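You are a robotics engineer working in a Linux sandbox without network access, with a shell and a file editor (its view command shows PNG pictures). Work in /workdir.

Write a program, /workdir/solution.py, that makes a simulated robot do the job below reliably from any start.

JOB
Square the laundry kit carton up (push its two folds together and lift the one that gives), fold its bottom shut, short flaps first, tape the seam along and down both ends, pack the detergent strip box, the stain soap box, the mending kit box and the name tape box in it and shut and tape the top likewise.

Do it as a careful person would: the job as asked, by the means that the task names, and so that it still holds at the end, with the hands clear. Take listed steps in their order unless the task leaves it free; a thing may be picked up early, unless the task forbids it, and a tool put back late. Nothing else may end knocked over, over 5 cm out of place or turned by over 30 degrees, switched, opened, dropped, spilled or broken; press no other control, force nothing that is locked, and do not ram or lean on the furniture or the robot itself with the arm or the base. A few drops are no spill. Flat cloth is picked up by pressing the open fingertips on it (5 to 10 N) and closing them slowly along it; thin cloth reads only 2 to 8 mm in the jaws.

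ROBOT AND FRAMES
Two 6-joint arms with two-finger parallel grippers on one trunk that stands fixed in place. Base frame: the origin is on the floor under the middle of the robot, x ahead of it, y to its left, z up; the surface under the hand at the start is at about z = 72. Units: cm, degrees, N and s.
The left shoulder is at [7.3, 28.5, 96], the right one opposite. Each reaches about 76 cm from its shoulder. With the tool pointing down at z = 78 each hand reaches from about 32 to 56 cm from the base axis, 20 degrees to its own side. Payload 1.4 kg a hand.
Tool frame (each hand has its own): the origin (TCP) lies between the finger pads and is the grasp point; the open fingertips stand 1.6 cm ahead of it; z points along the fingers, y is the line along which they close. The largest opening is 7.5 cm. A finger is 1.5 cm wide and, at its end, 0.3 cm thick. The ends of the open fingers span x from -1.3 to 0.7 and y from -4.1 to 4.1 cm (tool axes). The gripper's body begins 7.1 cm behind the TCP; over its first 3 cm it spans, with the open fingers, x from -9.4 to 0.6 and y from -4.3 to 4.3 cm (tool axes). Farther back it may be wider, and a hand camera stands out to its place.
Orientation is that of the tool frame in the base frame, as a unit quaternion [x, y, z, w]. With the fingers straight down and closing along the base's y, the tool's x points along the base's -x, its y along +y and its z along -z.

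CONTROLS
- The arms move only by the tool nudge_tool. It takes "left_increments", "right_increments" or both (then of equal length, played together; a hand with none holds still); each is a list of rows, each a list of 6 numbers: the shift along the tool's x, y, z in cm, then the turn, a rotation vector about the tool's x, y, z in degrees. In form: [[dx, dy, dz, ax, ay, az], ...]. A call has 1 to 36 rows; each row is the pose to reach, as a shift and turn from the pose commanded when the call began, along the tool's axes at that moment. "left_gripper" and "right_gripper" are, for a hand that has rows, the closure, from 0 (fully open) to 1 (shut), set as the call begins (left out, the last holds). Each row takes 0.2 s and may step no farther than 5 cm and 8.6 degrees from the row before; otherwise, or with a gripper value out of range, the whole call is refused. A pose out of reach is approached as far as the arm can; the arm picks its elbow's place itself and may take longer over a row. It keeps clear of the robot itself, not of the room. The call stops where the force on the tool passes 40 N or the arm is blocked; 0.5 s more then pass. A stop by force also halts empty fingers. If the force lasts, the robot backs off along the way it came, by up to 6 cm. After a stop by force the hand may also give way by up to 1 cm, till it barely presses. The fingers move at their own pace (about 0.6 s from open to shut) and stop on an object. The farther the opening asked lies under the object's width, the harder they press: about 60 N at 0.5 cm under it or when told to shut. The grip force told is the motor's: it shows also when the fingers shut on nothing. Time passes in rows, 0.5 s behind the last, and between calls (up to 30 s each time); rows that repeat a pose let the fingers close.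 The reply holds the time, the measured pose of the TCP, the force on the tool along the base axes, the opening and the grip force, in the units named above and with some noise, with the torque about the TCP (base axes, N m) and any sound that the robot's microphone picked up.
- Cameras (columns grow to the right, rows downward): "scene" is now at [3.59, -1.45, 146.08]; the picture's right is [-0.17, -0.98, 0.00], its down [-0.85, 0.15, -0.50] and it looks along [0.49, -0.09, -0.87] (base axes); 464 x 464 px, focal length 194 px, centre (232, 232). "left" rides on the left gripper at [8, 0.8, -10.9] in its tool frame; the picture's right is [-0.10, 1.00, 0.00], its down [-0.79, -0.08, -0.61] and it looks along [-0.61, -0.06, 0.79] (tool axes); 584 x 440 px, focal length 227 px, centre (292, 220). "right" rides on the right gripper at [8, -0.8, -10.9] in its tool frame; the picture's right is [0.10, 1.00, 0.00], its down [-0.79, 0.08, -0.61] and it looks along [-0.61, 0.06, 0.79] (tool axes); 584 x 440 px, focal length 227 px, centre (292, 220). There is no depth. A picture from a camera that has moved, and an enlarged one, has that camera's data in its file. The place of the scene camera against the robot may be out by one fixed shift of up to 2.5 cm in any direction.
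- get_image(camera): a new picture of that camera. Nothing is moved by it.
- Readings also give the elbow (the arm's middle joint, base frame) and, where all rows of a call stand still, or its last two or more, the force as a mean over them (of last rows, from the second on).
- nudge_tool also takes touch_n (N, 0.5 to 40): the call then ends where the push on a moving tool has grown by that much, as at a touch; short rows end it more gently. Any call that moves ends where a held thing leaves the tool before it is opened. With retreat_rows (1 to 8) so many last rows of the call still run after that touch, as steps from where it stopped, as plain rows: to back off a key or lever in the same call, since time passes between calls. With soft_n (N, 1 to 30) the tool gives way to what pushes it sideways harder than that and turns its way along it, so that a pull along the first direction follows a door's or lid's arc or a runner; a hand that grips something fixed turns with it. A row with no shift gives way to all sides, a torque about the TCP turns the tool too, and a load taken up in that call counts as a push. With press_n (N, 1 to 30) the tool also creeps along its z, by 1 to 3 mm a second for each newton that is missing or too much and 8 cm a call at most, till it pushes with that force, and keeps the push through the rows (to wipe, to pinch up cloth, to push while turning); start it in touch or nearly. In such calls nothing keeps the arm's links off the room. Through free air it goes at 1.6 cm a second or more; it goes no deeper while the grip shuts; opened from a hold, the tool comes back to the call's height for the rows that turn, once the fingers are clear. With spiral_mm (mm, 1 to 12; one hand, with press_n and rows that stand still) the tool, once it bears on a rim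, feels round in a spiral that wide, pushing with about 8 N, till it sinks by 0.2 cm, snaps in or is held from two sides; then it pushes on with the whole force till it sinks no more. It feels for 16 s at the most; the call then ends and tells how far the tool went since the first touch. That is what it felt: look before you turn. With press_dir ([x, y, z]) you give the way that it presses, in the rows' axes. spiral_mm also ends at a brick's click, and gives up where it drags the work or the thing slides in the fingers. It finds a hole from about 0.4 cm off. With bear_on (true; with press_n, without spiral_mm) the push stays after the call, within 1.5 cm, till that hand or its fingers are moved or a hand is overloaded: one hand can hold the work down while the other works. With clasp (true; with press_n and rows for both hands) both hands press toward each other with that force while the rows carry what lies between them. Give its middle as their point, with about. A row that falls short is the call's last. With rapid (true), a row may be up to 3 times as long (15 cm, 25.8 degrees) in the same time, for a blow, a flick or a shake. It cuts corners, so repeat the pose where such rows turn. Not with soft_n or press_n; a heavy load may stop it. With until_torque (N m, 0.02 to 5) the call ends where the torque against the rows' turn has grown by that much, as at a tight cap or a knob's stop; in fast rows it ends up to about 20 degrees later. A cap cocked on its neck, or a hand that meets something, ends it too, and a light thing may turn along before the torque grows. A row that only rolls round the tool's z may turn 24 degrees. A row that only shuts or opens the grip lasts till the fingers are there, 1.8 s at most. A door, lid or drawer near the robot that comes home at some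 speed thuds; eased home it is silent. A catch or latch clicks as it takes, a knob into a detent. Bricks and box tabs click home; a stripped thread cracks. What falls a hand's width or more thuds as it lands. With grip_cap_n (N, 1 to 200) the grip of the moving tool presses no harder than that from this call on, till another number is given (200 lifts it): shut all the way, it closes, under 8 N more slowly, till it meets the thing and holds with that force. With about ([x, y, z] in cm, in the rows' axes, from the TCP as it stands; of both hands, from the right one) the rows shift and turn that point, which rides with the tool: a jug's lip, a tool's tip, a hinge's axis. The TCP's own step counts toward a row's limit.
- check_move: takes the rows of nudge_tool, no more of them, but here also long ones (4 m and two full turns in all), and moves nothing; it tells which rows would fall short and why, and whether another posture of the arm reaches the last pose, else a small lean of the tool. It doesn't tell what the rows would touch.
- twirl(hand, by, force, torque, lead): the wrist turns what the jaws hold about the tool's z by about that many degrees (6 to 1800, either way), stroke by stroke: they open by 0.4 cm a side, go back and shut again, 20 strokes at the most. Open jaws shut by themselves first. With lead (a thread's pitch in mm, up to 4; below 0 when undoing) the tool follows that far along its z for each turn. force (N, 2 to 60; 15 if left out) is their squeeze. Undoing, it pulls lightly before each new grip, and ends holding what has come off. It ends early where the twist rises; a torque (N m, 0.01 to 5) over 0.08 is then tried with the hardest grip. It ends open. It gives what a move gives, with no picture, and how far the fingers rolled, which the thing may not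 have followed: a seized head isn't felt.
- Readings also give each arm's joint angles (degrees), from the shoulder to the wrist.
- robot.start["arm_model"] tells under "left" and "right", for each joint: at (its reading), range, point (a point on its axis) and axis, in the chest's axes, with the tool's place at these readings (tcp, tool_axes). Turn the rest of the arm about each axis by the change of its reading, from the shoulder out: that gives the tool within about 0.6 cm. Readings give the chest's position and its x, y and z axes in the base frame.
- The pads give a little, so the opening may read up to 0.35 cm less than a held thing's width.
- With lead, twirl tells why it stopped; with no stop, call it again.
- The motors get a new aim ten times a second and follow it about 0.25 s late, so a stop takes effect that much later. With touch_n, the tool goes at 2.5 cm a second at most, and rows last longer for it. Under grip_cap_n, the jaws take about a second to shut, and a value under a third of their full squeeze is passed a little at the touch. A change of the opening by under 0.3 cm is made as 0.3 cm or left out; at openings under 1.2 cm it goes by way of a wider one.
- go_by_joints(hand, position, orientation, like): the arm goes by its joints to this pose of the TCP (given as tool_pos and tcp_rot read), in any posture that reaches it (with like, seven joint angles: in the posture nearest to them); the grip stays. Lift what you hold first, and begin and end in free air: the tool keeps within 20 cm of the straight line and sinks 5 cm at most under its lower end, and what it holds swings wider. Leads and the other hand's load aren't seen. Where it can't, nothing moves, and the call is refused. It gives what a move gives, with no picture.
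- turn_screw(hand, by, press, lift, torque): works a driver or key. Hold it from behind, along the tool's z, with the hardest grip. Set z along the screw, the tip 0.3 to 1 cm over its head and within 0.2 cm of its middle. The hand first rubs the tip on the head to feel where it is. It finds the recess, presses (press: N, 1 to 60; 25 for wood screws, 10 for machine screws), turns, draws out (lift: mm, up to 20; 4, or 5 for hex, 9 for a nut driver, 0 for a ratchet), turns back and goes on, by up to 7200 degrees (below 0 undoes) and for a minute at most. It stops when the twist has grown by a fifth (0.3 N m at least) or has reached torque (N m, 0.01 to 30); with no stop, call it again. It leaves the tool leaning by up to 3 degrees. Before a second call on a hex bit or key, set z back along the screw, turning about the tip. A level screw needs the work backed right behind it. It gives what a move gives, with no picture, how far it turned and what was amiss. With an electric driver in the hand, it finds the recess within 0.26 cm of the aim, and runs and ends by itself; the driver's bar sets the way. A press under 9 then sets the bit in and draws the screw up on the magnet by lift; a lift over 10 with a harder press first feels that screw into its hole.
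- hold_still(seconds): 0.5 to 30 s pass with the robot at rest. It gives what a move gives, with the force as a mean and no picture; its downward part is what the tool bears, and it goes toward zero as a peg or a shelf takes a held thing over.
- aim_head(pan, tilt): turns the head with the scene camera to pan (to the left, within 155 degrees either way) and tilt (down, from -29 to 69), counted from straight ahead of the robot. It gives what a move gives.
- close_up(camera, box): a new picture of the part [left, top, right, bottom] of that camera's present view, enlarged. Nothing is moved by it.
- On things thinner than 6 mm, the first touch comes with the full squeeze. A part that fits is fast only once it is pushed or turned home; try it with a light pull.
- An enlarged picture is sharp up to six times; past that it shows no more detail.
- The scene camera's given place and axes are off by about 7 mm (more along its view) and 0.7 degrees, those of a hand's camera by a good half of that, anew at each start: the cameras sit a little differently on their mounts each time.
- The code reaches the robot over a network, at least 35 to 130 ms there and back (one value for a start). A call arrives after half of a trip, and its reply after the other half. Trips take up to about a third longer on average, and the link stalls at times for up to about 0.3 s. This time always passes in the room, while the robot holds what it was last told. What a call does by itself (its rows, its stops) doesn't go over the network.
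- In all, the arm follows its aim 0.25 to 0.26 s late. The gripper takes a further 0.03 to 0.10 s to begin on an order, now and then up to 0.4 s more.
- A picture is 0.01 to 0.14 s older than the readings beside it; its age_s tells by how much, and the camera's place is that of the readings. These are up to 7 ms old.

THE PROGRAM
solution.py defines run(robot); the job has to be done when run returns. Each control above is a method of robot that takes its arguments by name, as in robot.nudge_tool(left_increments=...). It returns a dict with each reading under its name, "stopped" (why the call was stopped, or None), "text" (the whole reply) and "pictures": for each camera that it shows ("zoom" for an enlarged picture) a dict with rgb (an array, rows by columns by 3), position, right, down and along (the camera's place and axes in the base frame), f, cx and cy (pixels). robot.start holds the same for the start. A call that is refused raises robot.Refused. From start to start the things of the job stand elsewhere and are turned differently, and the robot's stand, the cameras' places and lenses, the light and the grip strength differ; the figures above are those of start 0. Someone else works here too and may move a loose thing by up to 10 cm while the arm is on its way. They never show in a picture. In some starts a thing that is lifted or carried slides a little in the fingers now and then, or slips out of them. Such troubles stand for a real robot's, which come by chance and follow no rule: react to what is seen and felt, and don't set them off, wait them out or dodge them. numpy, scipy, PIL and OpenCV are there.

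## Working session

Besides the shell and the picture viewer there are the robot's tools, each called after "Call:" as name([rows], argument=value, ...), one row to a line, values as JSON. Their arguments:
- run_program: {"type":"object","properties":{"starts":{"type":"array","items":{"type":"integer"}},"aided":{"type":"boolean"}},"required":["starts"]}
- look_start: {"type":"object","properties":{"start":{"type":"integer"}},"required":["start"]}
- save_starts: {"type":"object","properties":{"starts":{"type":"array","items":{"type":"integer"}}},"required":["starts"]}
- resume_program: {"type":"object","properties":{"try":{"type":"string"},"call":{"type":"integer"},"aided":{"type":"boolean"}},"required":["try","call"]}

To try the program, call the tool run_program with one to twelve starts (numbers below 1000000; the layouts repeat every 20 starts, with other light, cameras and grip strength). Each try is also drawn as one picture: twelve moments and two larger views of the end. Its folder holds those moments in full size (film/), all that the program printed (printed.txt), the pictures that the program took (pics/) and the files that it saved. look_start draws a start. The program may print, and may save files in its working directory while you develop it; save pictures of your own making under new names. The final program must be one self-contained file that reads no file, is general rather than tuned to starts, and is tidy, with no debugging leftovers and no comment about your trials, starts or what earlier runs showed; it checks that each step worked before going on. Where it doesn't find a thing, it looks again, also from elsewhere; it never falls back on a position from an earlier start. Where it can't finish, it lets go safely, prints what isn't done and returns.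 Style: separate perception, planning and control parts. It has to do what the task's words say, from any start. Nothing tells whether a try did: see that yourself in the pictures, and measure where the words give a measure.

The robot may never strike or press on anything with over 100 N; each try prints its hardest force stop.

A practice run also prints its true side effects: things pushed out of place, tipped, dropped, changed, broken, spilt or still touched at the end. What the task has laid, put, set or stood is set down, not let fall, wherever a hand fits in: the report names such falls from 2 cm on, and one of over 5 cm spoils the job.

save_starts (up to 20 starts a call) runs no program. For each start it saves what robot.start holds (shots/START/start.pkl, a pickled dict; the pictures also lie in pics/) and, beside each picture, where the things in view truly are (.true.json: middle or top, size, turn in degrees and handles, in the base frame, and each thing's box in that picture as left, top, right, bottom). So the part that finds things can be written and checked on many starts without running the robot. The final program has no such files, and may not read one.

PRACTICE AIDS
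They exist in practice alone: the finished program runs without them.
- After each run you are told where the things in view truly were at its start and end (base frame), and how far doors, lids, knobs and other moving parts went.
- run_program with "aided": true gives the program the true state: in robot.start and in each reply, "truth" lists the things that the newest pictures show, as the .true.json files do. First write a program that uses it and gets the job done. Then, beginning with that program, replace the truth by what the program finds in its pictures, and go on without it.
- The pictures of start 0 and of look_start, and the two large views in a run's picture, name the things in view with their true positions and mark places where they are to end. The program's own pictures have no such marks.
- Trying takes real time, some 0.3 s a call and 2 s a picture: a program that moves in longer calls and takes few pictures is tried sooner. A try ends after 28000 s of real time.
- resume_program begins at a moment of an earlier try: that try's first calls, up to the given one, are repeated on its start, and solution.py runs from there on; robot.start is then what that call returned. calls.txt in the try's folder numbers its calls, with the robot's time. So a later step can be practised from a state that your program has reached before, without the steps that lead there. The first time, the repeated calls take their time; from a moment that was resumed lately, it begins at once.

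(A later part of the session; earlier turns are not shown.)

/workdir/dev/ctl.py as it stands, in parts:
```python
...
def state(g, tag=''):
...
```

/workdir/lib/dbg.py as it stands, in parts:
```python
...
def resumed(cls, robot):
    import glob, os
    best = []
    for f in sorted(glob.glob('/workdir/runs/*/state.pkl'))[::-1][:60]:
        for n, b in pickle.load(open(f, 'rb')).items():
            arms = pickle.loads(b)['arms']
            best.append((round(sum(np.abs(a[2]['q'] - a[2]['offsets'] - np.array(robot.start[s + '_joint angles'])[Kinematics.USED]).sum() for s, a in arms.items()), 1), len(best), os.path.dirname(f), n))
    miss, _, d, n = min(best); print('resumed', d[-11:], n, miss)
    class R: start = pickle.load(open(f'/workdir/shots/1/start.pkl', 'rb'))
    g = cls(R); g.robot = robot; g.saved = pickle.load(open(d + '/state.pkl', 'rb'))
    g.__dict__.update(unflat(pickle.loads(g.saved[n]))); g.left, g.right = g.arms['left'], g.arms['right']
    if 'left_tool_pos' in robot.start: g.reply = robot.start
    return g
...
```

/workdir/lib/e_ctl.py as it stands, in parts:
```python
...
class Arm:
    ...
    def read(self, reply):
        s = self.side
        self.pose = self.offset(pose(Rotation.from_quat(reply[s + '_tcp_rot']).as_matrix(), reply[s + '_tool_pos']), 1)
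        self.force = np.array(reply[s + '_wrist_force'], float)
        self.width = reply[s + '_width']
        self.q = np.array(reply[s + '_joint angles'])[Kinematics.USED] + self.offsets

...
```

```bash
cd /workdir; python3 - <<'E'
s=open('lib/dbg.py').read()
s=s.replace("for f in sorted(glob.glob('/workdir/runs/*/state.pkl'))[::-1][:60]:","for f in [f for f in sorted(glob.glob('/workdir/runs/*/state.pkl'))[::-1] if int(f.split('/')[3].split('_')[0]) >= 75][:200]:")
open('lib/dbg.py','w').write(s)
E
./mk a_ b_ c_ d_ e_ f_ g_ h_ dbg x3; cat lib/c_see.py | sed -n 1,330p
```

```text
# ======================================================================================
# Perception: pictures, and models fitted to their edges
# ======================================================================================

def band(value, low, high, soft):
    return np.clip(np.minimum(value - low, high - value) / soft + 0.5, 0, 1)


def camera_pose(picture):
    return pose(squared(np.column_stack([picture['right'], picture['down'], picture['along']])), picture['position'])


def hidden(eye, points, T, half):
    """Which points lie behind one of some boxes, seen from the eye."""
    origin = (eye - T[:, :3, 3])[:, None] @ T[:, :3, :3]
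    way = unit(points - eye) @ T[:, :3, :3] + 1e-9
    a, b = (0.03 - half[:, None] - origin) / way, (half[:, None] - 0.03 - origin) / way
    enter, leave = np.minimum(a, b).max(-1), np.maximum(a, b).min(-1)
    return ((enter < leave) & (enter > 0) & (enter < np.linalg.norm(points - eye, axis=-1) - 0.25)).any(0)


class View:
    """A picture with its camera; `robot` lists clusters of balls that may hide things."""
    TURNS = 16
    DOUBT = np.array([0.2, 0.2, 0.2, 0.4, 0.4, 0.4])

    def __init__(self, picture, robot=(), T=None):
        self.rgb = np.ascontiguousarray(picture['rgb'], dtype=np.uint8)
        self.T = camera_pose(picture) if T is None else T
        self.f, self.centre = picture['f'], np.array([picture['cx'], picture['cy']]) - 0.5
        self.size = np.array(self.rgb.shape[1::-1])
        self.tone = cv2.GaussianBlur(np.log(self.rgb.astype(np.float32) + 40), (0, 0), 0.7)
        grid = np.stack(np.meshgrid(*(np.arange(1.5, n, 4) for n in self.size)), -1)
        covered = hidden(self.T[:3, 3], self.T[:3, 3] + 500 * self.rays(grid.reshape(-1, 2)), PLATFORM.T[None], PLATFORM.half[None])
        self.clear = cv2.resize((~covered).reshape(grid.shape[:2]).astype(np.uint8), self.rgb.shape[1::-1])
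        for balls in robot:
            self.blot(balls)
        self.clear = cv2.erode(self.clear, np.ones((7, 7), np.uint8), borderValue=0)
        self.doubt = self.DOUBT
        self.coupling = None
        self.cache, self.maps = {}, {}

    def blot(self, balls):
        ring = np.array([[cos(a), sin(a), 0] for a in range(0, 360, 30)])
        p = apply(inv(self.T), balls[:, :3])
        ahead = p[:, 2] > 1.5
        if ahead.any():
            p = (p[ahead, None] + ring * balls[ahead, 3, None, None] * 1.1).reshape(-1, 3)
            pixels = np.clip(p[:, :2] / p[:, 2:] * self.f + self.centre, -4000, 4000)
            cv2.fillConvexPoly(self.clear, cv2.convexHull(pixels.astype(np.int32)), 0)

    def project(self, points, T=None):
        p = apply(inv(self.T if T is None else T), points)
        return p[..., :2] / np.maximum(p[..., 2:], 1e-3) * self.f + self.centre

    def look_up(self, image, pixels, *layer):
        u = np.clip(np.rint(pixels), 0, self.size - 1).astype(int)
        return image[(*layer, u[..., 1], u[..., 0])]

    def rays(self, pixels):
        d = (np.asarray(pixels, float) - self.centre) / self.f
        return unit(np.concatenate([d, np.ones(d.shape[:-1] + (1,))], -1)) @ self.T[:3, :3].T

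    def shows(self, points):
        """Which points are in the picture and not behind the robot."""
        return self.look_up(self.clear, self.project(points)) > 0

    def scale(self, point):
        """Pixels per cm at a point."""
        return self.f / max(np.linalg.norm(np.asarray(point) - self.T[:3, 3]), 5.0)

    def colour(self, names):
        """For each pixel, how well it has one of the named colours (0 to 1)."""
        if 'hsv' not in self.cache:
            rgb = cv2.GaussianBlur(self.rgb.astype(np.float32), (0, 0), 0.8) + 1
            top = rgb.max(-1)
            grey = rgb[(rgb.min(-1) > 0.75 * top) & (top > 35) & (top < 245)]
            if len(grey) > 500:
                rgb /= np.median(grey / grey.mean(1, keepdims=True), 0)
            self.cache['hsv'] = cv2.split(cv2.cvtColor(rgb / 255, cv2.COLOR_RGB2HSV))
        hue, sat, val = self.cache['hsv']
        for name in names:
            if name not in self.cache:
                (h0, h1), sats, vals = PALETTE[name]
                self.cache[name] = (band((hue - h0 + 20) % 360 - 20, 0, h1 - h0, 5) if h1 > h0 else 1) * \
                    band(sat, *sats, 0.08) * band(val, *vals, 0.06)
        return np.max([self.cache[name] for name in names], 0)

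    def evidence(self, colours, reach):
        """Maps (0 to 255), one for each way that an outline's outside can face, of an edge within `reach` pixels that has
        the colours on its inside; the last map is that of the colours."""
        key = (colours, reach)
        if key not in self.maps:
            if 'edges' not in self.cache:
                gx, gy = (cv2.Sobel(self.tone, cv2.CV_32F, i, 1 - i, scale=0.125) for i in (1, 0))
                xx, yy, xy = (gx * gx).sum(-1), (gy * gy).sum(-1), (gx * gy).sum(-1)
                size = np.sqrt((xx - yy) ** 2 + 4 * xy * xy) + 1e-9
                self.cache['edges'] = np.clip((np.sqrt(size) - 0.012) / 0.05, 0, 1), (xx - yy) / size, 2 * xy / size
            strength, c2, s2 = self.cache['edges']
            inside, maps = self.colour(colours), []
            disc = cv2.getStructuringElement(cv2.MORPH_ELLIPSE, (2 * reach + 1,) * 2)
            for angle in np.arange(self.TURNS) * 360 / self.TURNS:
                fitting = np.clip((c2 * cos(2 * angle) + s2 * sin(2 * angle) - 0.6) / 0.25, 0, 1)
                behind = np.roll(inside, (round(3 * sin(angle)), round(3 * cos(angle))), (0, 1))
                edges = cv2.blur((strength * fitting * behind).astype(np.float32), (3, 3))
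                maps.append(cv2.blur(cv2.dilate(np.minimum(1.5 * edges, 1), disc), (reach | 1,) * 2))
            self.maps = {**dict(list(self.maps.items())[-1:]), key: (255 * np.array(maps + [inside])).astype(np.uint8)}
        return self.maps[key]

    def edges(self, pixels, normals, reach):
        """How far along each normal the nearest clear edge lies, and how clear it is."""
        steps = np.arange(-reach - 2, reach + 3, dtype=np.float32)
        across = pixels[:, None] + normals[:, None] * steps[:, None]
        profile = 0
        for side in (-2.5, -1.2, 0, 1.2, 2.5):
            grid = (across + side * normals[:, None, ::-1] * [1, -1]).astype(np.float32)
            profile = profile + cv2.remap(self.tone, grid, None, cv2.INTER_LINEAR, borderMode=cv2.BORDER_REPLICATE) / 5
        slope = np.linalg.norm(profile[:, 2:] - profile[:, :-2], axis=-1) / 2
        a, b, c = slope[:, :-2], slope[:, 1:-1], slope[:, 2:]
        clear = np.clip(b - 0.008, 0, None) / (b + 0.04) * ((b >= a) & (b > c))
        best = np.arange(len(pixels)), np.argmax(clear * np.exp(-(steps[2:-2] / reach) ** 2), 1)
        fine = (a[best] - c[best]) / (2 * np.minimum(a[best] + c[best] - 2 * b[best], -1e-6))
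        return steps[2:-2][best[1]] + np.clip(fine, -0.5, 0.5), clear[best]


PALETTE = {'dark': ((0, 0), (-1, 0.3), (-1, 0.52)),
           'card': ((22, 48), (0.27, 0.8), (0.1, 2)),
           'amber': ((20, 44), (0.62, 2), (0.12, 2)),
           'red': ((340, 372), (0.22, 2), (0.15, 2)),
           'yellow': ((43.5, 66), (0.33, 2), (0.15, 2)),
           'teal': ((165, 198), (0.22, 2), (0.1, 2)),
           'blue': ((208, 240), (0.28, 2), (0.12, 2))}

BOX_EDGES = [(axis, (axis + 1) % 3, (axis + 2) % 3, a, b) for axis in range(3) for a in (-1, 1) for b in (-1, 1)]


class Outline:
    """Points on the edges and faces of a shape that a view shows; they ride on the shape's parts."""

    def __init__(self, shape, view, others=(), spacing=1.0, whole=False):
        T, half = shape.parts()
        eye, step = view.T[:3, 3], shape.SPACING * spacing
        rings, edges, faces = shape.rings(), [], []
        for i in set(range(len(T))) - {ring[0] for ring in rings}:
            local, h = apply(inv(T[i]), eye), half[i]
            for k, m, n, a, b in BOX_EDGES:
                facing = int(a * local[m] > h[m]) + int(b * local[n] > h[n])
                if h[k] > 0.5 and (facing == 1 or (facing == 2 and min(h[m], h[n]) > 0.5)):
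                    count = max(1, round(2 * h[k] / step))
                    rows = np.zeros((count, 10))
                    rows[:, 1 + k] = (np.arange(count) + 0.5) / count * 2 * (h[k] - 0.2) - (h[k] - 0.2)
                    rows[:, 0], rows[:, 1 + m], rows[:, 1 + n], rows[:, 4 + k] = i, a * h[m], b * h[n], 1
                    rows[:, 7 + m], rows[:, 7 + n] = a * h[m], b * h[n]
                    edges.append(rows)
            k = int(np.argmin(h))
            grid = np.array([[a, b] for a in (-0.7, 0, 0.7) for b in (-0.7, 0, 0.7)])
            faces.append(np.column_stack([np.full(9, i), np.insert(grid, k, np.sign(local[k]), 1) * h]))
        for i, height, radius in rings:
            angles = np.linspace(0, 360, round(6.3 * radius / step), endpoint=False)
            edges.append([[i, radius * cos(a), radius * sin(a), height, -sin(a), cos(a), 0, cos(a), sin(a), 0] for a in angles])
        hiding = [np.concatenate(each) for each in zip((T, half), *(other.parts() for other in others))]

        def visible(rows):
            points = self.on(T, rows)
            return rows[~hidden(eye, points, *hiding) & (whole | view.shows(points))]

        self.edge, self.face = visible(np.vstack(edges)), visible(np.vstack(faces))
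        self.points, self.inner = self.on(T, self.edge), self.on(T, self.face)
        turn = T[self.edge[:, 0].astype(int), :3, :3]
        self.along, self.out = ((turn @ self.edge[:, k:k + 3, None])[..., 0] for k in (4, 7))
        self.pixels = view.project(self.points)
        self.normals = self.facing(view, self.points, self.along, unit(self.out))

    @staticmethod
    def on(T, rows):
        T = T[rows[:, 0].astype(int)]
        return (T[:, :3, :3] @ rows[:, 1:4, None])[..., 0] + T[:, :3, 3]

    @staticmethod
    def facing(view, points, along, out):
        pixels = view.project(points)
        normals = unit((view.project(points + 0.1 * along) - pixels + 1e-9)[..., ::-1] * [1, -1])
        return normals * np.where(((view.project(points + 0.1 * out) - pixels) * normals).sum(-1, keepdims=True) < 0, -1, 1)


def agreement(shape, views, within, shifts=np.zeros((1, 3)), others=(), spacing=1.5, parts=None):
    """For each shift of a shape, the evidence summed over its visible points, and their number."""
    total, count = np.zeros(len(shifts)), np.zeros(len(shifts))
    for view in views:
        line = Outline(shape, view, others, spacing, whole=True)
        reach = int(np.clip(2 ** round(math.log2(within * view.scale(shape.foot[:3, 3]))), 1, 16))
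        maps = view.evidence(shape.COLOURS, reach)
        turn = np.rint(np.arctan2(line.normals[:, 1], line.normals[:, 0]) * View.TURNS / (2 * np.pi)).astype(int) % View.TURNS
        layers, points = np.concatenate([turn, np.full(len(line.inner), View.TURNS)]), np.vstack([line.points, line.inner])
        if parts is not None:
            chosen = np.isin(np.concatenate([line.edge[:, 0], line.face[:, 0]]), parts)
            layers, points = layers[chosen], points[chosen]
        pixels = view.project(points + shifts[:, None])
        seen = view.look_up(view.clear, pixels)
        total += (view.look_up(maps, pixels, layers) * seen).sum(1) / 255
        count += seen.sum(1)
    return total, count


def quality(shape, views, within=0.25, others=(), parts=None):
    """The mean evidence for a shape where it stands."""
    total, count = agreement(shape, views, within, others=others, spacing=1.0, parts=parts)
    return float(total[0] / (count[0] + 8))


def search(shape, views, span, turn, step, within=None, others=(), keep=1):
    """The likeliest places for a shape within `span` cm (along its own x and y) and `turn` degrees of where it is."""
    axes = [np.linspace(-s, s, 2 * math.ceil(s / step) + 1) for s in np.broadcast_to(span, 2)]
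    shifts = np.stack([*np.meshgrid(*axes), np.zeros((len(axes[1]), len(axes[0])))], -1).reshape(-1, 3) @ shape.foot[:3, :3].T
    radius = np.linalg.norm(shape.bounds()[1][:2])
    yaws = shape['yaw'] + np.linspace(-turn, turn, 2 * math.ceil(math.radians(turn) * radius / step / 1.5) + 1)
    merit = []
    for yaw in yaws:
        total, count = agreement(shape.changed(yaw=yaw), views, within or 0.7 * step, shifts, others, 2.0)
        merit.append(total - 0.35 * count)
    merit, found = np.array(merit), []
    for _ in range(keep):
        i, j = np.unravel_index(np.argmax(merit), merit.shape)
        found.append(shape.changed(x=shape['x'] + shifts[j, 0], y=shape['y'] + shifts[j, 1], yaw=yaws[i]))
        near = np.hypot(np.radians(yaws - yaws[i])[:, None] * radius / 1.5, np.linalg.norm(shifts - shifts[j], axis=1))
        merit[near < 2.5 * step] = -np.inf
    return found


def corrected(T, error):
    """A camera's pose after a shift and a turn, both along the base's axes."""
    return pose(spun(error[3:]) @ T[:3, :3], T[:3, 3] + error[:3])


def refine(shapes, doubts, views, reaches=(8, 6, 4, 3, 2), others=(), common=(), errors=None):
    """Fit shapes to the edges in the views, each camera giving way within its doubt.

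    `doubts` names each shape's free parameters with their spreads. `common` holds the spreads of errors that act on
    the cameras through their `coupling`. Returns the shapes, those errors and each camera's whole error."""
    free = [(i, name, spread) for i, doubt in enumerate(doubts) for name, spread in doubt.items()]
    spreads = np.concatenate([[spread for *_, spread in free], common] + [view.doubt for view in views])
    shared, n = slice(len(free), len(free) + len(common)), len(spreads)
    maps = np.zeros((len(views), 6, n))
    for v, view in enumerate(views):
        maps[v, :, shared.stop + 6 * v:shared.stop + 6 * v + 6] = np.eye(6)
        if len(common):
            maps[v, :, shared] = view.coupling
    change, given = np.zeros(n), [view.T for view in views]
    if errors is not None:
        change[shared.stop:] = np.ravel(errors)

    def moved():
        now = [shape.changed() for shape in shapes]
        for (i, name, _), amount in zip(free, change):
            now[i].values[name] += amount
        return now

    for reach in reaches:
        now = moved()
        nudged = [now[i].changed(**{name: now[i][name] + 0.05}).parts()[0] for i, name, _ in free]
        rows, offsets, weights = [np.zeros((0, n))], [[]], [[]]
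        for view, T, to_camera in zip(views, given, maps):
            view.T = corrected(T, to_camera @ change)
            for i, shape in enumerate(now):
                line = Outline(shape, view, [*now[:i], *now[i + 1:], *others])
                if not len(line.points):
                    continue

                def slope(points):
                    return ((view.project(points) - line.pixels) * line.normals).sum(-1) / 0.05

                turns = np.cross(math.radians(0.05) * np.eye(3)[:, None], line.points - view.T[:3, 3])
                J = np.vstack([slope(line.points - 0.05 * np.eye(3)[:, None]), slope(line.points - turns)]).T @ to_camera
                for k in range(len(free)):
                    if free[k][0] == i:
                        J[:, k] = slope(Outline.on(nudged[k], line.edge))
                offset, clear = view.edges(line.pixels, line.normals, reach)
                own = view.look_up(view.colour(shape.COLOURS), line.pixels + line.normals * (offset[:, None] - 2.5))
                rows.append(J)
                offsets.append(offset)
                weights.append(clear * (0.15 + 0.85 * own))
            view.T = T
        J, offset, weight, step = np.vstack(rows), np.concatenate(offsets), np.concatenate(weights), np.zeros(n)
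        for scale in (1.0, 0.6, 0.35, 0.3):
            width = max(scale * reach, 0.8)
            w = weight / (1 + ((offset - J @ step) / width) ** 2) ** 2 / (2 + width * width)
            step = np.linalg.solve((J.T * w) @ J + np.diag(spreads ** -2.0), (J.T * w) @ offset - change / spreads ** 2)
        change += step
    return moved(), change[shared], maps @ change


def scan(shape, name, values, views, parts=None):
    """The shape with that value of one parameter which the views bear out best."""
    tries = [shape.changed(**{name: value}) for value in values]
    sums = [agreement(each, views, 0.35, spacing=1.0, parts=parts) for each in tries]
    return tries[int(np.argmax([total[0] - 0.4 * count[0] for total, count in sums]))]


def fitted(shape, views, span, turn, others=(), **doubts):
    """A shape found within `span` cm and `turn` degrees of where it is expected, and the quality of the fit."""
    step = min(1.6, 1.6 * shape.SPACING)
    shape = search(shape, views, span, turn, step, others=others)[0]
    shape = search(shape, views, step, min(turn, 8), step / 3, others=others)[0]
    given = [view.T for view in views]
    (shape,), _, errors = refine([shape], [dict(x=1, y=1, yaw=4, **doubts)], views, (6, 5, 4, 3, 2), others)
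    for view, error in zip(views, errors):
        view.T = corrected(view.T, error)
    rating = quality(shape, views, others=others)
    for view, T in zip(views, given):
        view.T = T
    return shape, rating
```

Call:
resume_program(try="077_start37", call=46, aided=true)

```text
start 37: the program ran to its end; ended at 151 s after 14 calls; force stops 0; side effects: none; picture: runs/079_start37/film.png
truly, at the start (base frame, cm): laundry kit carton middle [33.6, 5.5, 73.1], turned -89.0 degrees; detergent strip box middle [47.8, 25.0, 74.3], turned 145.0 degrees; laundry kit carton inside top [29.1, 5.4, 80.7], turned -89.0 degrees; stain soap box middle [36.9, 30.1, 74.4], turned -92.0 degrees; mending kit box middle [29.0, 27.9, 74.0], turned -86.0 degrees; name tape box middle [23.6, 39.0, 74.1], turned 78.0 degrees; laundry kit carton back bottom flap middle [25.0, -9.7, 74.0], turned to 0.0 degrees (shut 90.0, open 0.0); laundry kit carton front bottom flap middle [24.7, 5.3, 73.1], turned to 0.0 degrees (shut 90.0, open 0.0); laundry kit carton back wall middle [33.9, -9.5, 74.0], turned to 178.0 degrees (shut 90.0, open 0.0); black work board middle [34.8, -3.0, 72.4], turned -89.0 degrees; laundry kit carton left bottom flap middle [25.0, 8.8, 73.7], turned to 0.0 degrees (shut 90.0, open 0.0); laundry kit carton left wall middle [33.5, 9.0, 73.7], turned to 2.0 degrees (shut 90.0, open 0.0); laundry kit carton back top flap middle [42.8, -9.3, 74.0], turned to 0.0 degrees (shut 90.0, open 0.0); laundry kit carton front top flap middle [42.4, 5.7, 73.1], turned to 0.0 degrees (shut 90.0, open 0.0); laundry kit carton left top flap middle [42.0, 9.2, 73.7], turned to 0.0 degrees (shut 90.0, open 0.0); red tape gun middle [35.9, -35.9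, 75.8], turned 1.0 degrees
truly, at the end (base frame, cm): laundry kit carton middle [37.4, 0.6, 85.5], turned -171.0 degrees; detergent strip box middle [47.8, 25.0, 74.3], turned 145.0 degrees; laundry kit carton inside top [38.6, -7.0, 90.0], turned -171.0 degrees; stain soap box middle [36.9, 30.1, 74.4], turned -92.0 degrees; mending kit box middle [29.0, 27.9, 74.0], turned -86.0 degrees; name tape box middle [23.6, 39.0, 74.1], turned 78.0 degrees; laundry kit carton right bottom flap middle [26.9, -8.8, 94.0], turned to 0.0 degrees (shut 90.0, open 0.0); laundry kit carton back bottom flap middle [38.7, -15.5, 94.3], turned to -12.1 degrees (shut 90.0, open 0.0); laundry kit carton front bottom flap middle [37.4, 0.6, 94.4], turned to 0.6 degrees (shut 90.0, open 0.0); laundry kit carton right wall middle [26.9, -8.8, 85.5], turned to 85.3 degrees (shut 90.0, open 0.0); laundry kit carton back wall middle [38.6, -14.7, 85.5], turned to 94.7 degrees (shut 90.0, open 0.0); laundry kit carton left bottom flap middle [49.0, -5.3, 94.0], turned to -0.0 degrees (shut 90.0, open 0.0); laundry kit carton right top flap middle [26.9, -8.8, 77.1], turned to 0.0 degrees (shut 90.0, open 0.0); laundry kit carton front top flap middle [37.4, 0.5, 76.7], turned to 1.5 degrees (shut 90.0, open 0.0); laundry kit carton back top flap middle [38.6, -14.7, 76.7], turned to 0.0 degrees (shut 90.0, open 0.0); laundry kit carton left wall middle [49.0, -5.3, 85.5], turned to 85.3 degrees (shut 90.0, open 0.0)
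truly, parts that move: laundry kit carton back bottom flap turns from 90 (shut) to 0 (open) degrees: 0 at the start, -37.2 to 0 on the way, -12.1 at the end; laundry kit carton front bottom flap turns from 90 (shut) to 0 (open) degrees: 0 at the start, 0 to 0.7 on the way, 0.6 at the end; laundry kit carton back wall turns from 90 (shut) to 0 (open) degrees: 178 at the start, 82.1 to 178 on the way, 94.7 at the end; laundry kit carton left bottom flap turns from 90 (shut) to 0 (open) degrees: 0 at the start, 0 to 0 on the way, -0 at the end; laundry kit carton left wall turns from 90 (shut) to 0 (open) degrees: 2 at the start, 2 to 97.9 on the way, 85.3 at the end; laundry kit carton back top flap turns from 90 (shut) to 0 (open) degrees: 0 at the start, 0 to 0 on the way, 0 at the end; laundry kit carton front top flap turns from 90 (shut) to 0 (open) degrees: 0 at the start, 0 to 1.5 on the way, 1.5 at the end; laundry kit carton left top flap turns from 90 (shut) to 0 (open) degrees: 0 at the start, 0 to 0 on the way, 0 at the end
resumed 077_start37 46 0.0
  stand right 2.8 [  3.  62.  -1.  44. -80.] 1.0
#47 t=118.2 L p=34.6,38.2,106.9 c=34.6,38.4,107.0 F=-1,-0,-1 w=7.48 C=39.5,-0.4,80.8 top=1.0,0.1,-0.0 tilt=-0 seam=-87/-1  
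#48 t=123.5 R p=24.3,2.8,92.3 c=24.4,3.0,92.4 F=0,0,1 w=5.0 C=39.5,-0.4,80.8 top=1.0,0.1,-0.0 tilt=-0 seam=-87/-1  
#49 t=125.0 R p=28.7,2.8,88.8 c=28.9,3.2,88.9 F=-1,0,1 w=5.0 C=39.5,-0.4,80.8 top=1.0,0.1,-0.0 tilt=-0 seam=-87/-1  
#50 t=127.2 R p=30.6,3.5,92.9 c=30.3,3.3,91.8 F=0,1,0 w=0.27 Bb=-37 Lw=98 C=40.4,0.4,81.1 top=1.0,0.1,-0.1 tilt=-3 seam=-82/-3  
#51 t=133.5 R p=36.6,9.1,100.9 c=37.0,8.5,101.5 F=1,-2,-2 w=0.27 Bb=-16 C=35.1,6.6,87.0 top=0.2,-0.8,-0.6 tilt=-38 seam=14/2  
#52 t=134.9 R p=36.6,9.0,100.4 c=37.0,8.5,100.4 F=-0,-1,0 w=0.27 Bb=-15 C=35.1,6.7,86.6 top=0.2,-0.8,-0.6 tilt=-38 seam=14/1  STOP stopped in row 4 (right hand): the force on the tool changed by as much as was asked; the 
#53 t=141.5 R p=41.2,-15.1,96.9 c=41.2,-15.5,95.5 F=1,1,-0 w=0.27 Bb=-6 C=37.8,-7.2,86.1 top=0.0,-0.0,-1.0 tilt=-87 seam=10/1  
#54 t=142.8 R p=41.2,-15.2,96.3 c=41.2,-15.5,95.5 F=0,-1,0 w=0.27 Bb=-5 Lw=85 C=37.8,-7.4,85.8 top=0.0,-0.0,-1.0 tilt=-89 seam=10/0  STOP stopped in row 4 (right hand): the force on the tool changed by as much as was asked; the 
#55 t=144.4 R p=41.3,-15.3,96.3 c=41.2,-15.5,95.5 F=-2,1,-0 w=3.97 Bb=-12 Lw=85 C=37.9,-7.1,85.5 top=-0.0,-0.0,-1.0 tilt=-90 seam=8/-0  
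#56 t=145.7 R p=41.4,-14.7,103.2 c=41.2,-15.5,102.5 F=0,-0,-2 w=3.97 Bb=-12 Lw=85 C=37.9,-7.1,85.5 top=-0.0,-0.0,-1.0 tilt=-90 seam=8/-0  
#57 t=150.6 L p=28.4,12.7,104.2 c=28.5,12.9,104.5 F=-1,0,-2 w=7.48 R p=25.0,-23.1,105.8 c=24.6,-23.6,104.3 F=-0,-0,-1 w=7.48 Bb=-12 Lw=85 C=37.9,-7.1,85.5 top=-0.0,-0.0,-1.0 tilt=-90 seam=8/-0  
  fit Carton 0.88 3
#60 t=151  true[38.  -7.1 85.5] seam7 top[ 0. -0. -1.] Bb=-12 Lw=85 Rw=85 | [37.6 -7.4 85.6] 8 spread=94
```

Call:
resume_program(try="077_start21", call=47, aided=true)

```text
start 21: the program ran to its end; ended at 166 s after 15 calls; force stops 0; side effects: none; picture: runs/080_start21/film.png
truly, at the start (base frame, cm): laundry kit carton middle [29.7, -7.3, 73.1], turned -92.0 degrees; detergent strip box middle [41.5, 12.1, 74.3], turned -155.0 degrees; laundry kit carton inside top [25.2, -7.2, 80.7], turned -92.0 degrees; stain soap box middle [26.6, 25.6, 74.4], turned -90.0 degrees; mending kit box middle [29.8, 14.7, 74.0], turned -103.0 degrees; name tape box middle [19.8, 24.6, 74.1], turned 100.0 degrees; laundry kit carton left wall middle [29.8, -3.8, 73.7], turned to 2.0 degrees (shut 90.0, open 0.0); laundry kit carton left top flap middle [38.3, -4.1, 73.7], turned to 0.0 degrees (shut 90.0, open 0.0); laundry kit carton front top flap middle [38.6, -7.6, 73.1], turned to 0.0 degrees (shut 90.0, open 0.0); black work board middle [30.4, -15.9, 72.4], turned -92.0 degrees; laundry kit carton back wall middle [29.2, -22.3, 74.0], turned to 178.0 degrees (shut 90.0, open 0.0); laundry kit carton left bottom flap middle [21.3, -3.6, 73.7], turned to 0.0 degrees (shut 90.0, open 0.0); laundry kit carton front bottom flap middle [20.8, -7.1, 73.1], turned to 0.0 degrees (shut 90.0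, open 0.0); laundry kit carton back top flap middle [38.1, -22.6, 74.0], turned to 0.0 degrees (shut 90.0, open 0.0); laundry kit carton back bottom flap middle [20.3, -22.0, 74.0], turned to 0.0 degrees (shut 90.0, open 0.0); carton leaflet middle [65.2, -17.9, 85.3], turned -86.0 degrees
truly, at the end (base frame, cm): laundry kit carton middle [33.2, -3.5, 85.5], turned -172.0 degrees; detergent strip box middle [41.5, 12.1, 74.3], turned -155.0 degrees; laundry kit carton inside top [34.3, -11.1, 90.0], turned -172.0 degrees; stain soap box middle [26.6, 25.6, 74.4], turned -90.0 degrees; mending kit box middle [29.8, 14.7, 74.0], turned -103.0 degrees; name tape box middle [19.8, 24.6, 74.1], turned 100.0 degrees; laundry kit carton front bottom flap middle [33.2, -3.5, 94.4], turned to 0.2 degrees (shut 90.0, open 0.0); laundry kit carton right bottom flap middle [23.5, -12.7, 94.0], turned to -0.0 degrees (shut 90.0, open 0.0); laundry kit carton back bottom flap middle [36.0, -19.2, 94.4], turned to -8.8 degrees (shut 90.0, open 0.0); laundry kit carton right wall middle [23.5, -12.7, 85.5], turned to 91.7 degrees (shut 90.0, open 0.0); laundry kit carton left bottom flap middle [45.6, -9.5, 94.0], turned to -0.0 degrees (shut 90.0, open 0.0); laundry kit carton back wall middle [35.9, -18.7, 85.5], turned to 88.3 degrees (shut 90.0, open 0.0); laundry kit carton left wall middle [45.6, -9.5, 85.5], turned to 91.7 degrees (shut 90.0, open 0.0); laundry kit carton front top flap middle [33.2, -3.6, 76.7], turned to 1.5 degrees (shut 90.0, open 0.0); laundry kit carton right top flap middle [23.5, -12.7, 77.1], turned to -0.0 degrees (shut 90.0, open 0.0); laundry kit carton back top flap middle [35.9, -18.6, 76.7], turned to 0.3 degrees (shut 90.0, open 0.0)
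truly, parts that move: laundry kit carton left wall turns from 90 (shut) to 0 (open) degrees: 2 at the start, 2 to 134.7 on the way, 91.7 at the end; laundry kit carton left top flap turns from 90 (shut) to 0 (open) degrees: 0 at the start, 0 to 0 on the way, -0 at the end; laundry kit carton front top flap turns from 90 (shut) to 0 (open) degrees: 0 at the start, 0 to 5.9 on the way, 1.5 at the end; laundry kit carton back wall turns from 90 (shut) to 0 (open) degrees: 178 at the start, 45.3 to 178 on the way, 88.3 at the end; laundry kit carton left bottom flap turns from 90 (shut) to 0 (open) degrees: 0 at the start, 0 to 0 on the way, -0 at the end; laundry kit carton front bottom flap turns from 90 (shut) to 0 (open) degrees: 0 at the start, 0 to 0.2 on the way, 0.2 at the end; laundry kit carton back top flap turns from 90 (shut) to 0 (open) degrees: 0 at the start, 0 to 0.3 on the way, 0.3 at the end; laundry kit carton back bottom flap turns from 90 (shut) to 0 (open) degrees: 0 at the start, -33.1 to 0 on the way, -8.8 at the end
resumed 077_start21 47 0.0
  stand right 0.7 [ -5.5  62.   -1.   44.  -80. ] -0.4
#48 t=126.5 L p=28.2,28.4,90.2 c=28.5,28.3,90.3 F=1,1,0 w=7.51 C=37.5,-13.7,80.7 top=1.0,-0.0,-0.0 tilt=-0 seam=89/-1  
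#49 t=133.8 R p=23.6,-17.4,93.1 c=23.3,-17.1,92.4 F=-1,-0,-0 w=4.96 C=37.5,-13.7,80.8 top=1.0,-0.0,-0.0 tilt=-0 seam=89/-1  
!! limit right [ -6.54 -44.24 175.53  11.42  24.2  -99.69]
#50 t=135.3 R p=27.6,-17.7,89.1 c=27.8,-17.2,88.9 F=-0,0,0 w=4.96 C=37.6,-13.7,80.8 top=1.0,-0.0,-0.0 tilt=-0 seam=89/-1  
#51 t=137.5 R p=29.8,-17.2,93.1 c=29.2,-17.2,91.8 F=0,-0,0 w=0.27 Bb=-33 Lw=94 C=38.8,-13.5,81.4 top=1.0,0.0,-0.1 tilt=-5 seam=-88/-2  
#52 t=144.0 R p=26.7,7.0,100.3 c=27.2,7.1,101.5 F=1,-2,-0 w=0.27 Bb=-22 C=31.9,3.3,86.0 top=0.2,-0.8,-0.5 tilt=-31 seam=12/0  
#53 t=145.4 R p=26.8,6.7,99.9 c=27.2,7.1,100.4 F=-0,-0,0 w=0.27 Bb=-19 Ft=6 C=31.9,3.2,85.7 top=0.2,-0.8,-0.5 tilt=-32 seam=13/-0  STOP stopped in row 4 (right hand): the force on the tool changed by as much as was asked; the 
#54 t=151.9 R p=31.8,-17.6,97.6 c=31.4,-16.9,95.5 F=1,-1,3 w=0.27 Bb=-4 C=34.4,-9.9,86.2 top=0.0,-0.0,-1.0 tilt=-87 seam=11/2  
#55 t=153.7 R p=32.7,-18.0,97.2 c=31.4,-16.9,95.1 F=-0,-3,2 w=0.27 Lw=97 C=35.0,-10.3,85.9 top=0.0,-0.0,-1.0 tilt=-88 seam=11/2  STOP stopped in row 5 (right hand): the force on the tool changed by as much as was asked; the 
#56 t=155.3 R p=32.5,-18.0,96.9 c=31.4,-16.9,95.1 F=-0,-0,-1 w=3.94 Bb=-8 C=34.8,-11.0,85.5 top=0.0,0.0,-1.0 tilt=-90 seam=9/0  
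#57 t=156.6 R p=32.1,-16.8,103.7 c=31.4,-16.9,102.1 F=0,-0,-1 w=3.94 Bb=-9 C=34.5,-11.1,85.5 top=-0.0,0.0,-1.0 tilt=-90 seam=9/-0  
#58 t=162.2 R p=24.4,-23.9,106.3 c=23.8,-24.1,104.2 F=-0,-0,0 w=7.45 Bb=-9 C=34.5,-11.1,85.5 top=-0.0,0.0,-1.0 tilt=-90 seam=9/-0  
#59 t=166.1 L p=33.9,11.3,104.3 c=34.0,11.1,104.6 F=0,0,0 w=7.51 Bb=-9 C=34.5,-11.1,85.5 top=-0.0,0.0,-1.0 tilt=-90 seam=9/-0  
  fit Carton 0.83 3
#62 t=166  true[ 34.5 -11.1  85.5] seam9 top[-0.  0. -1.] Bb=-9 Lw=92 Rw=92 | [ 35.1 -11.   85.6] 9 spread=89
```

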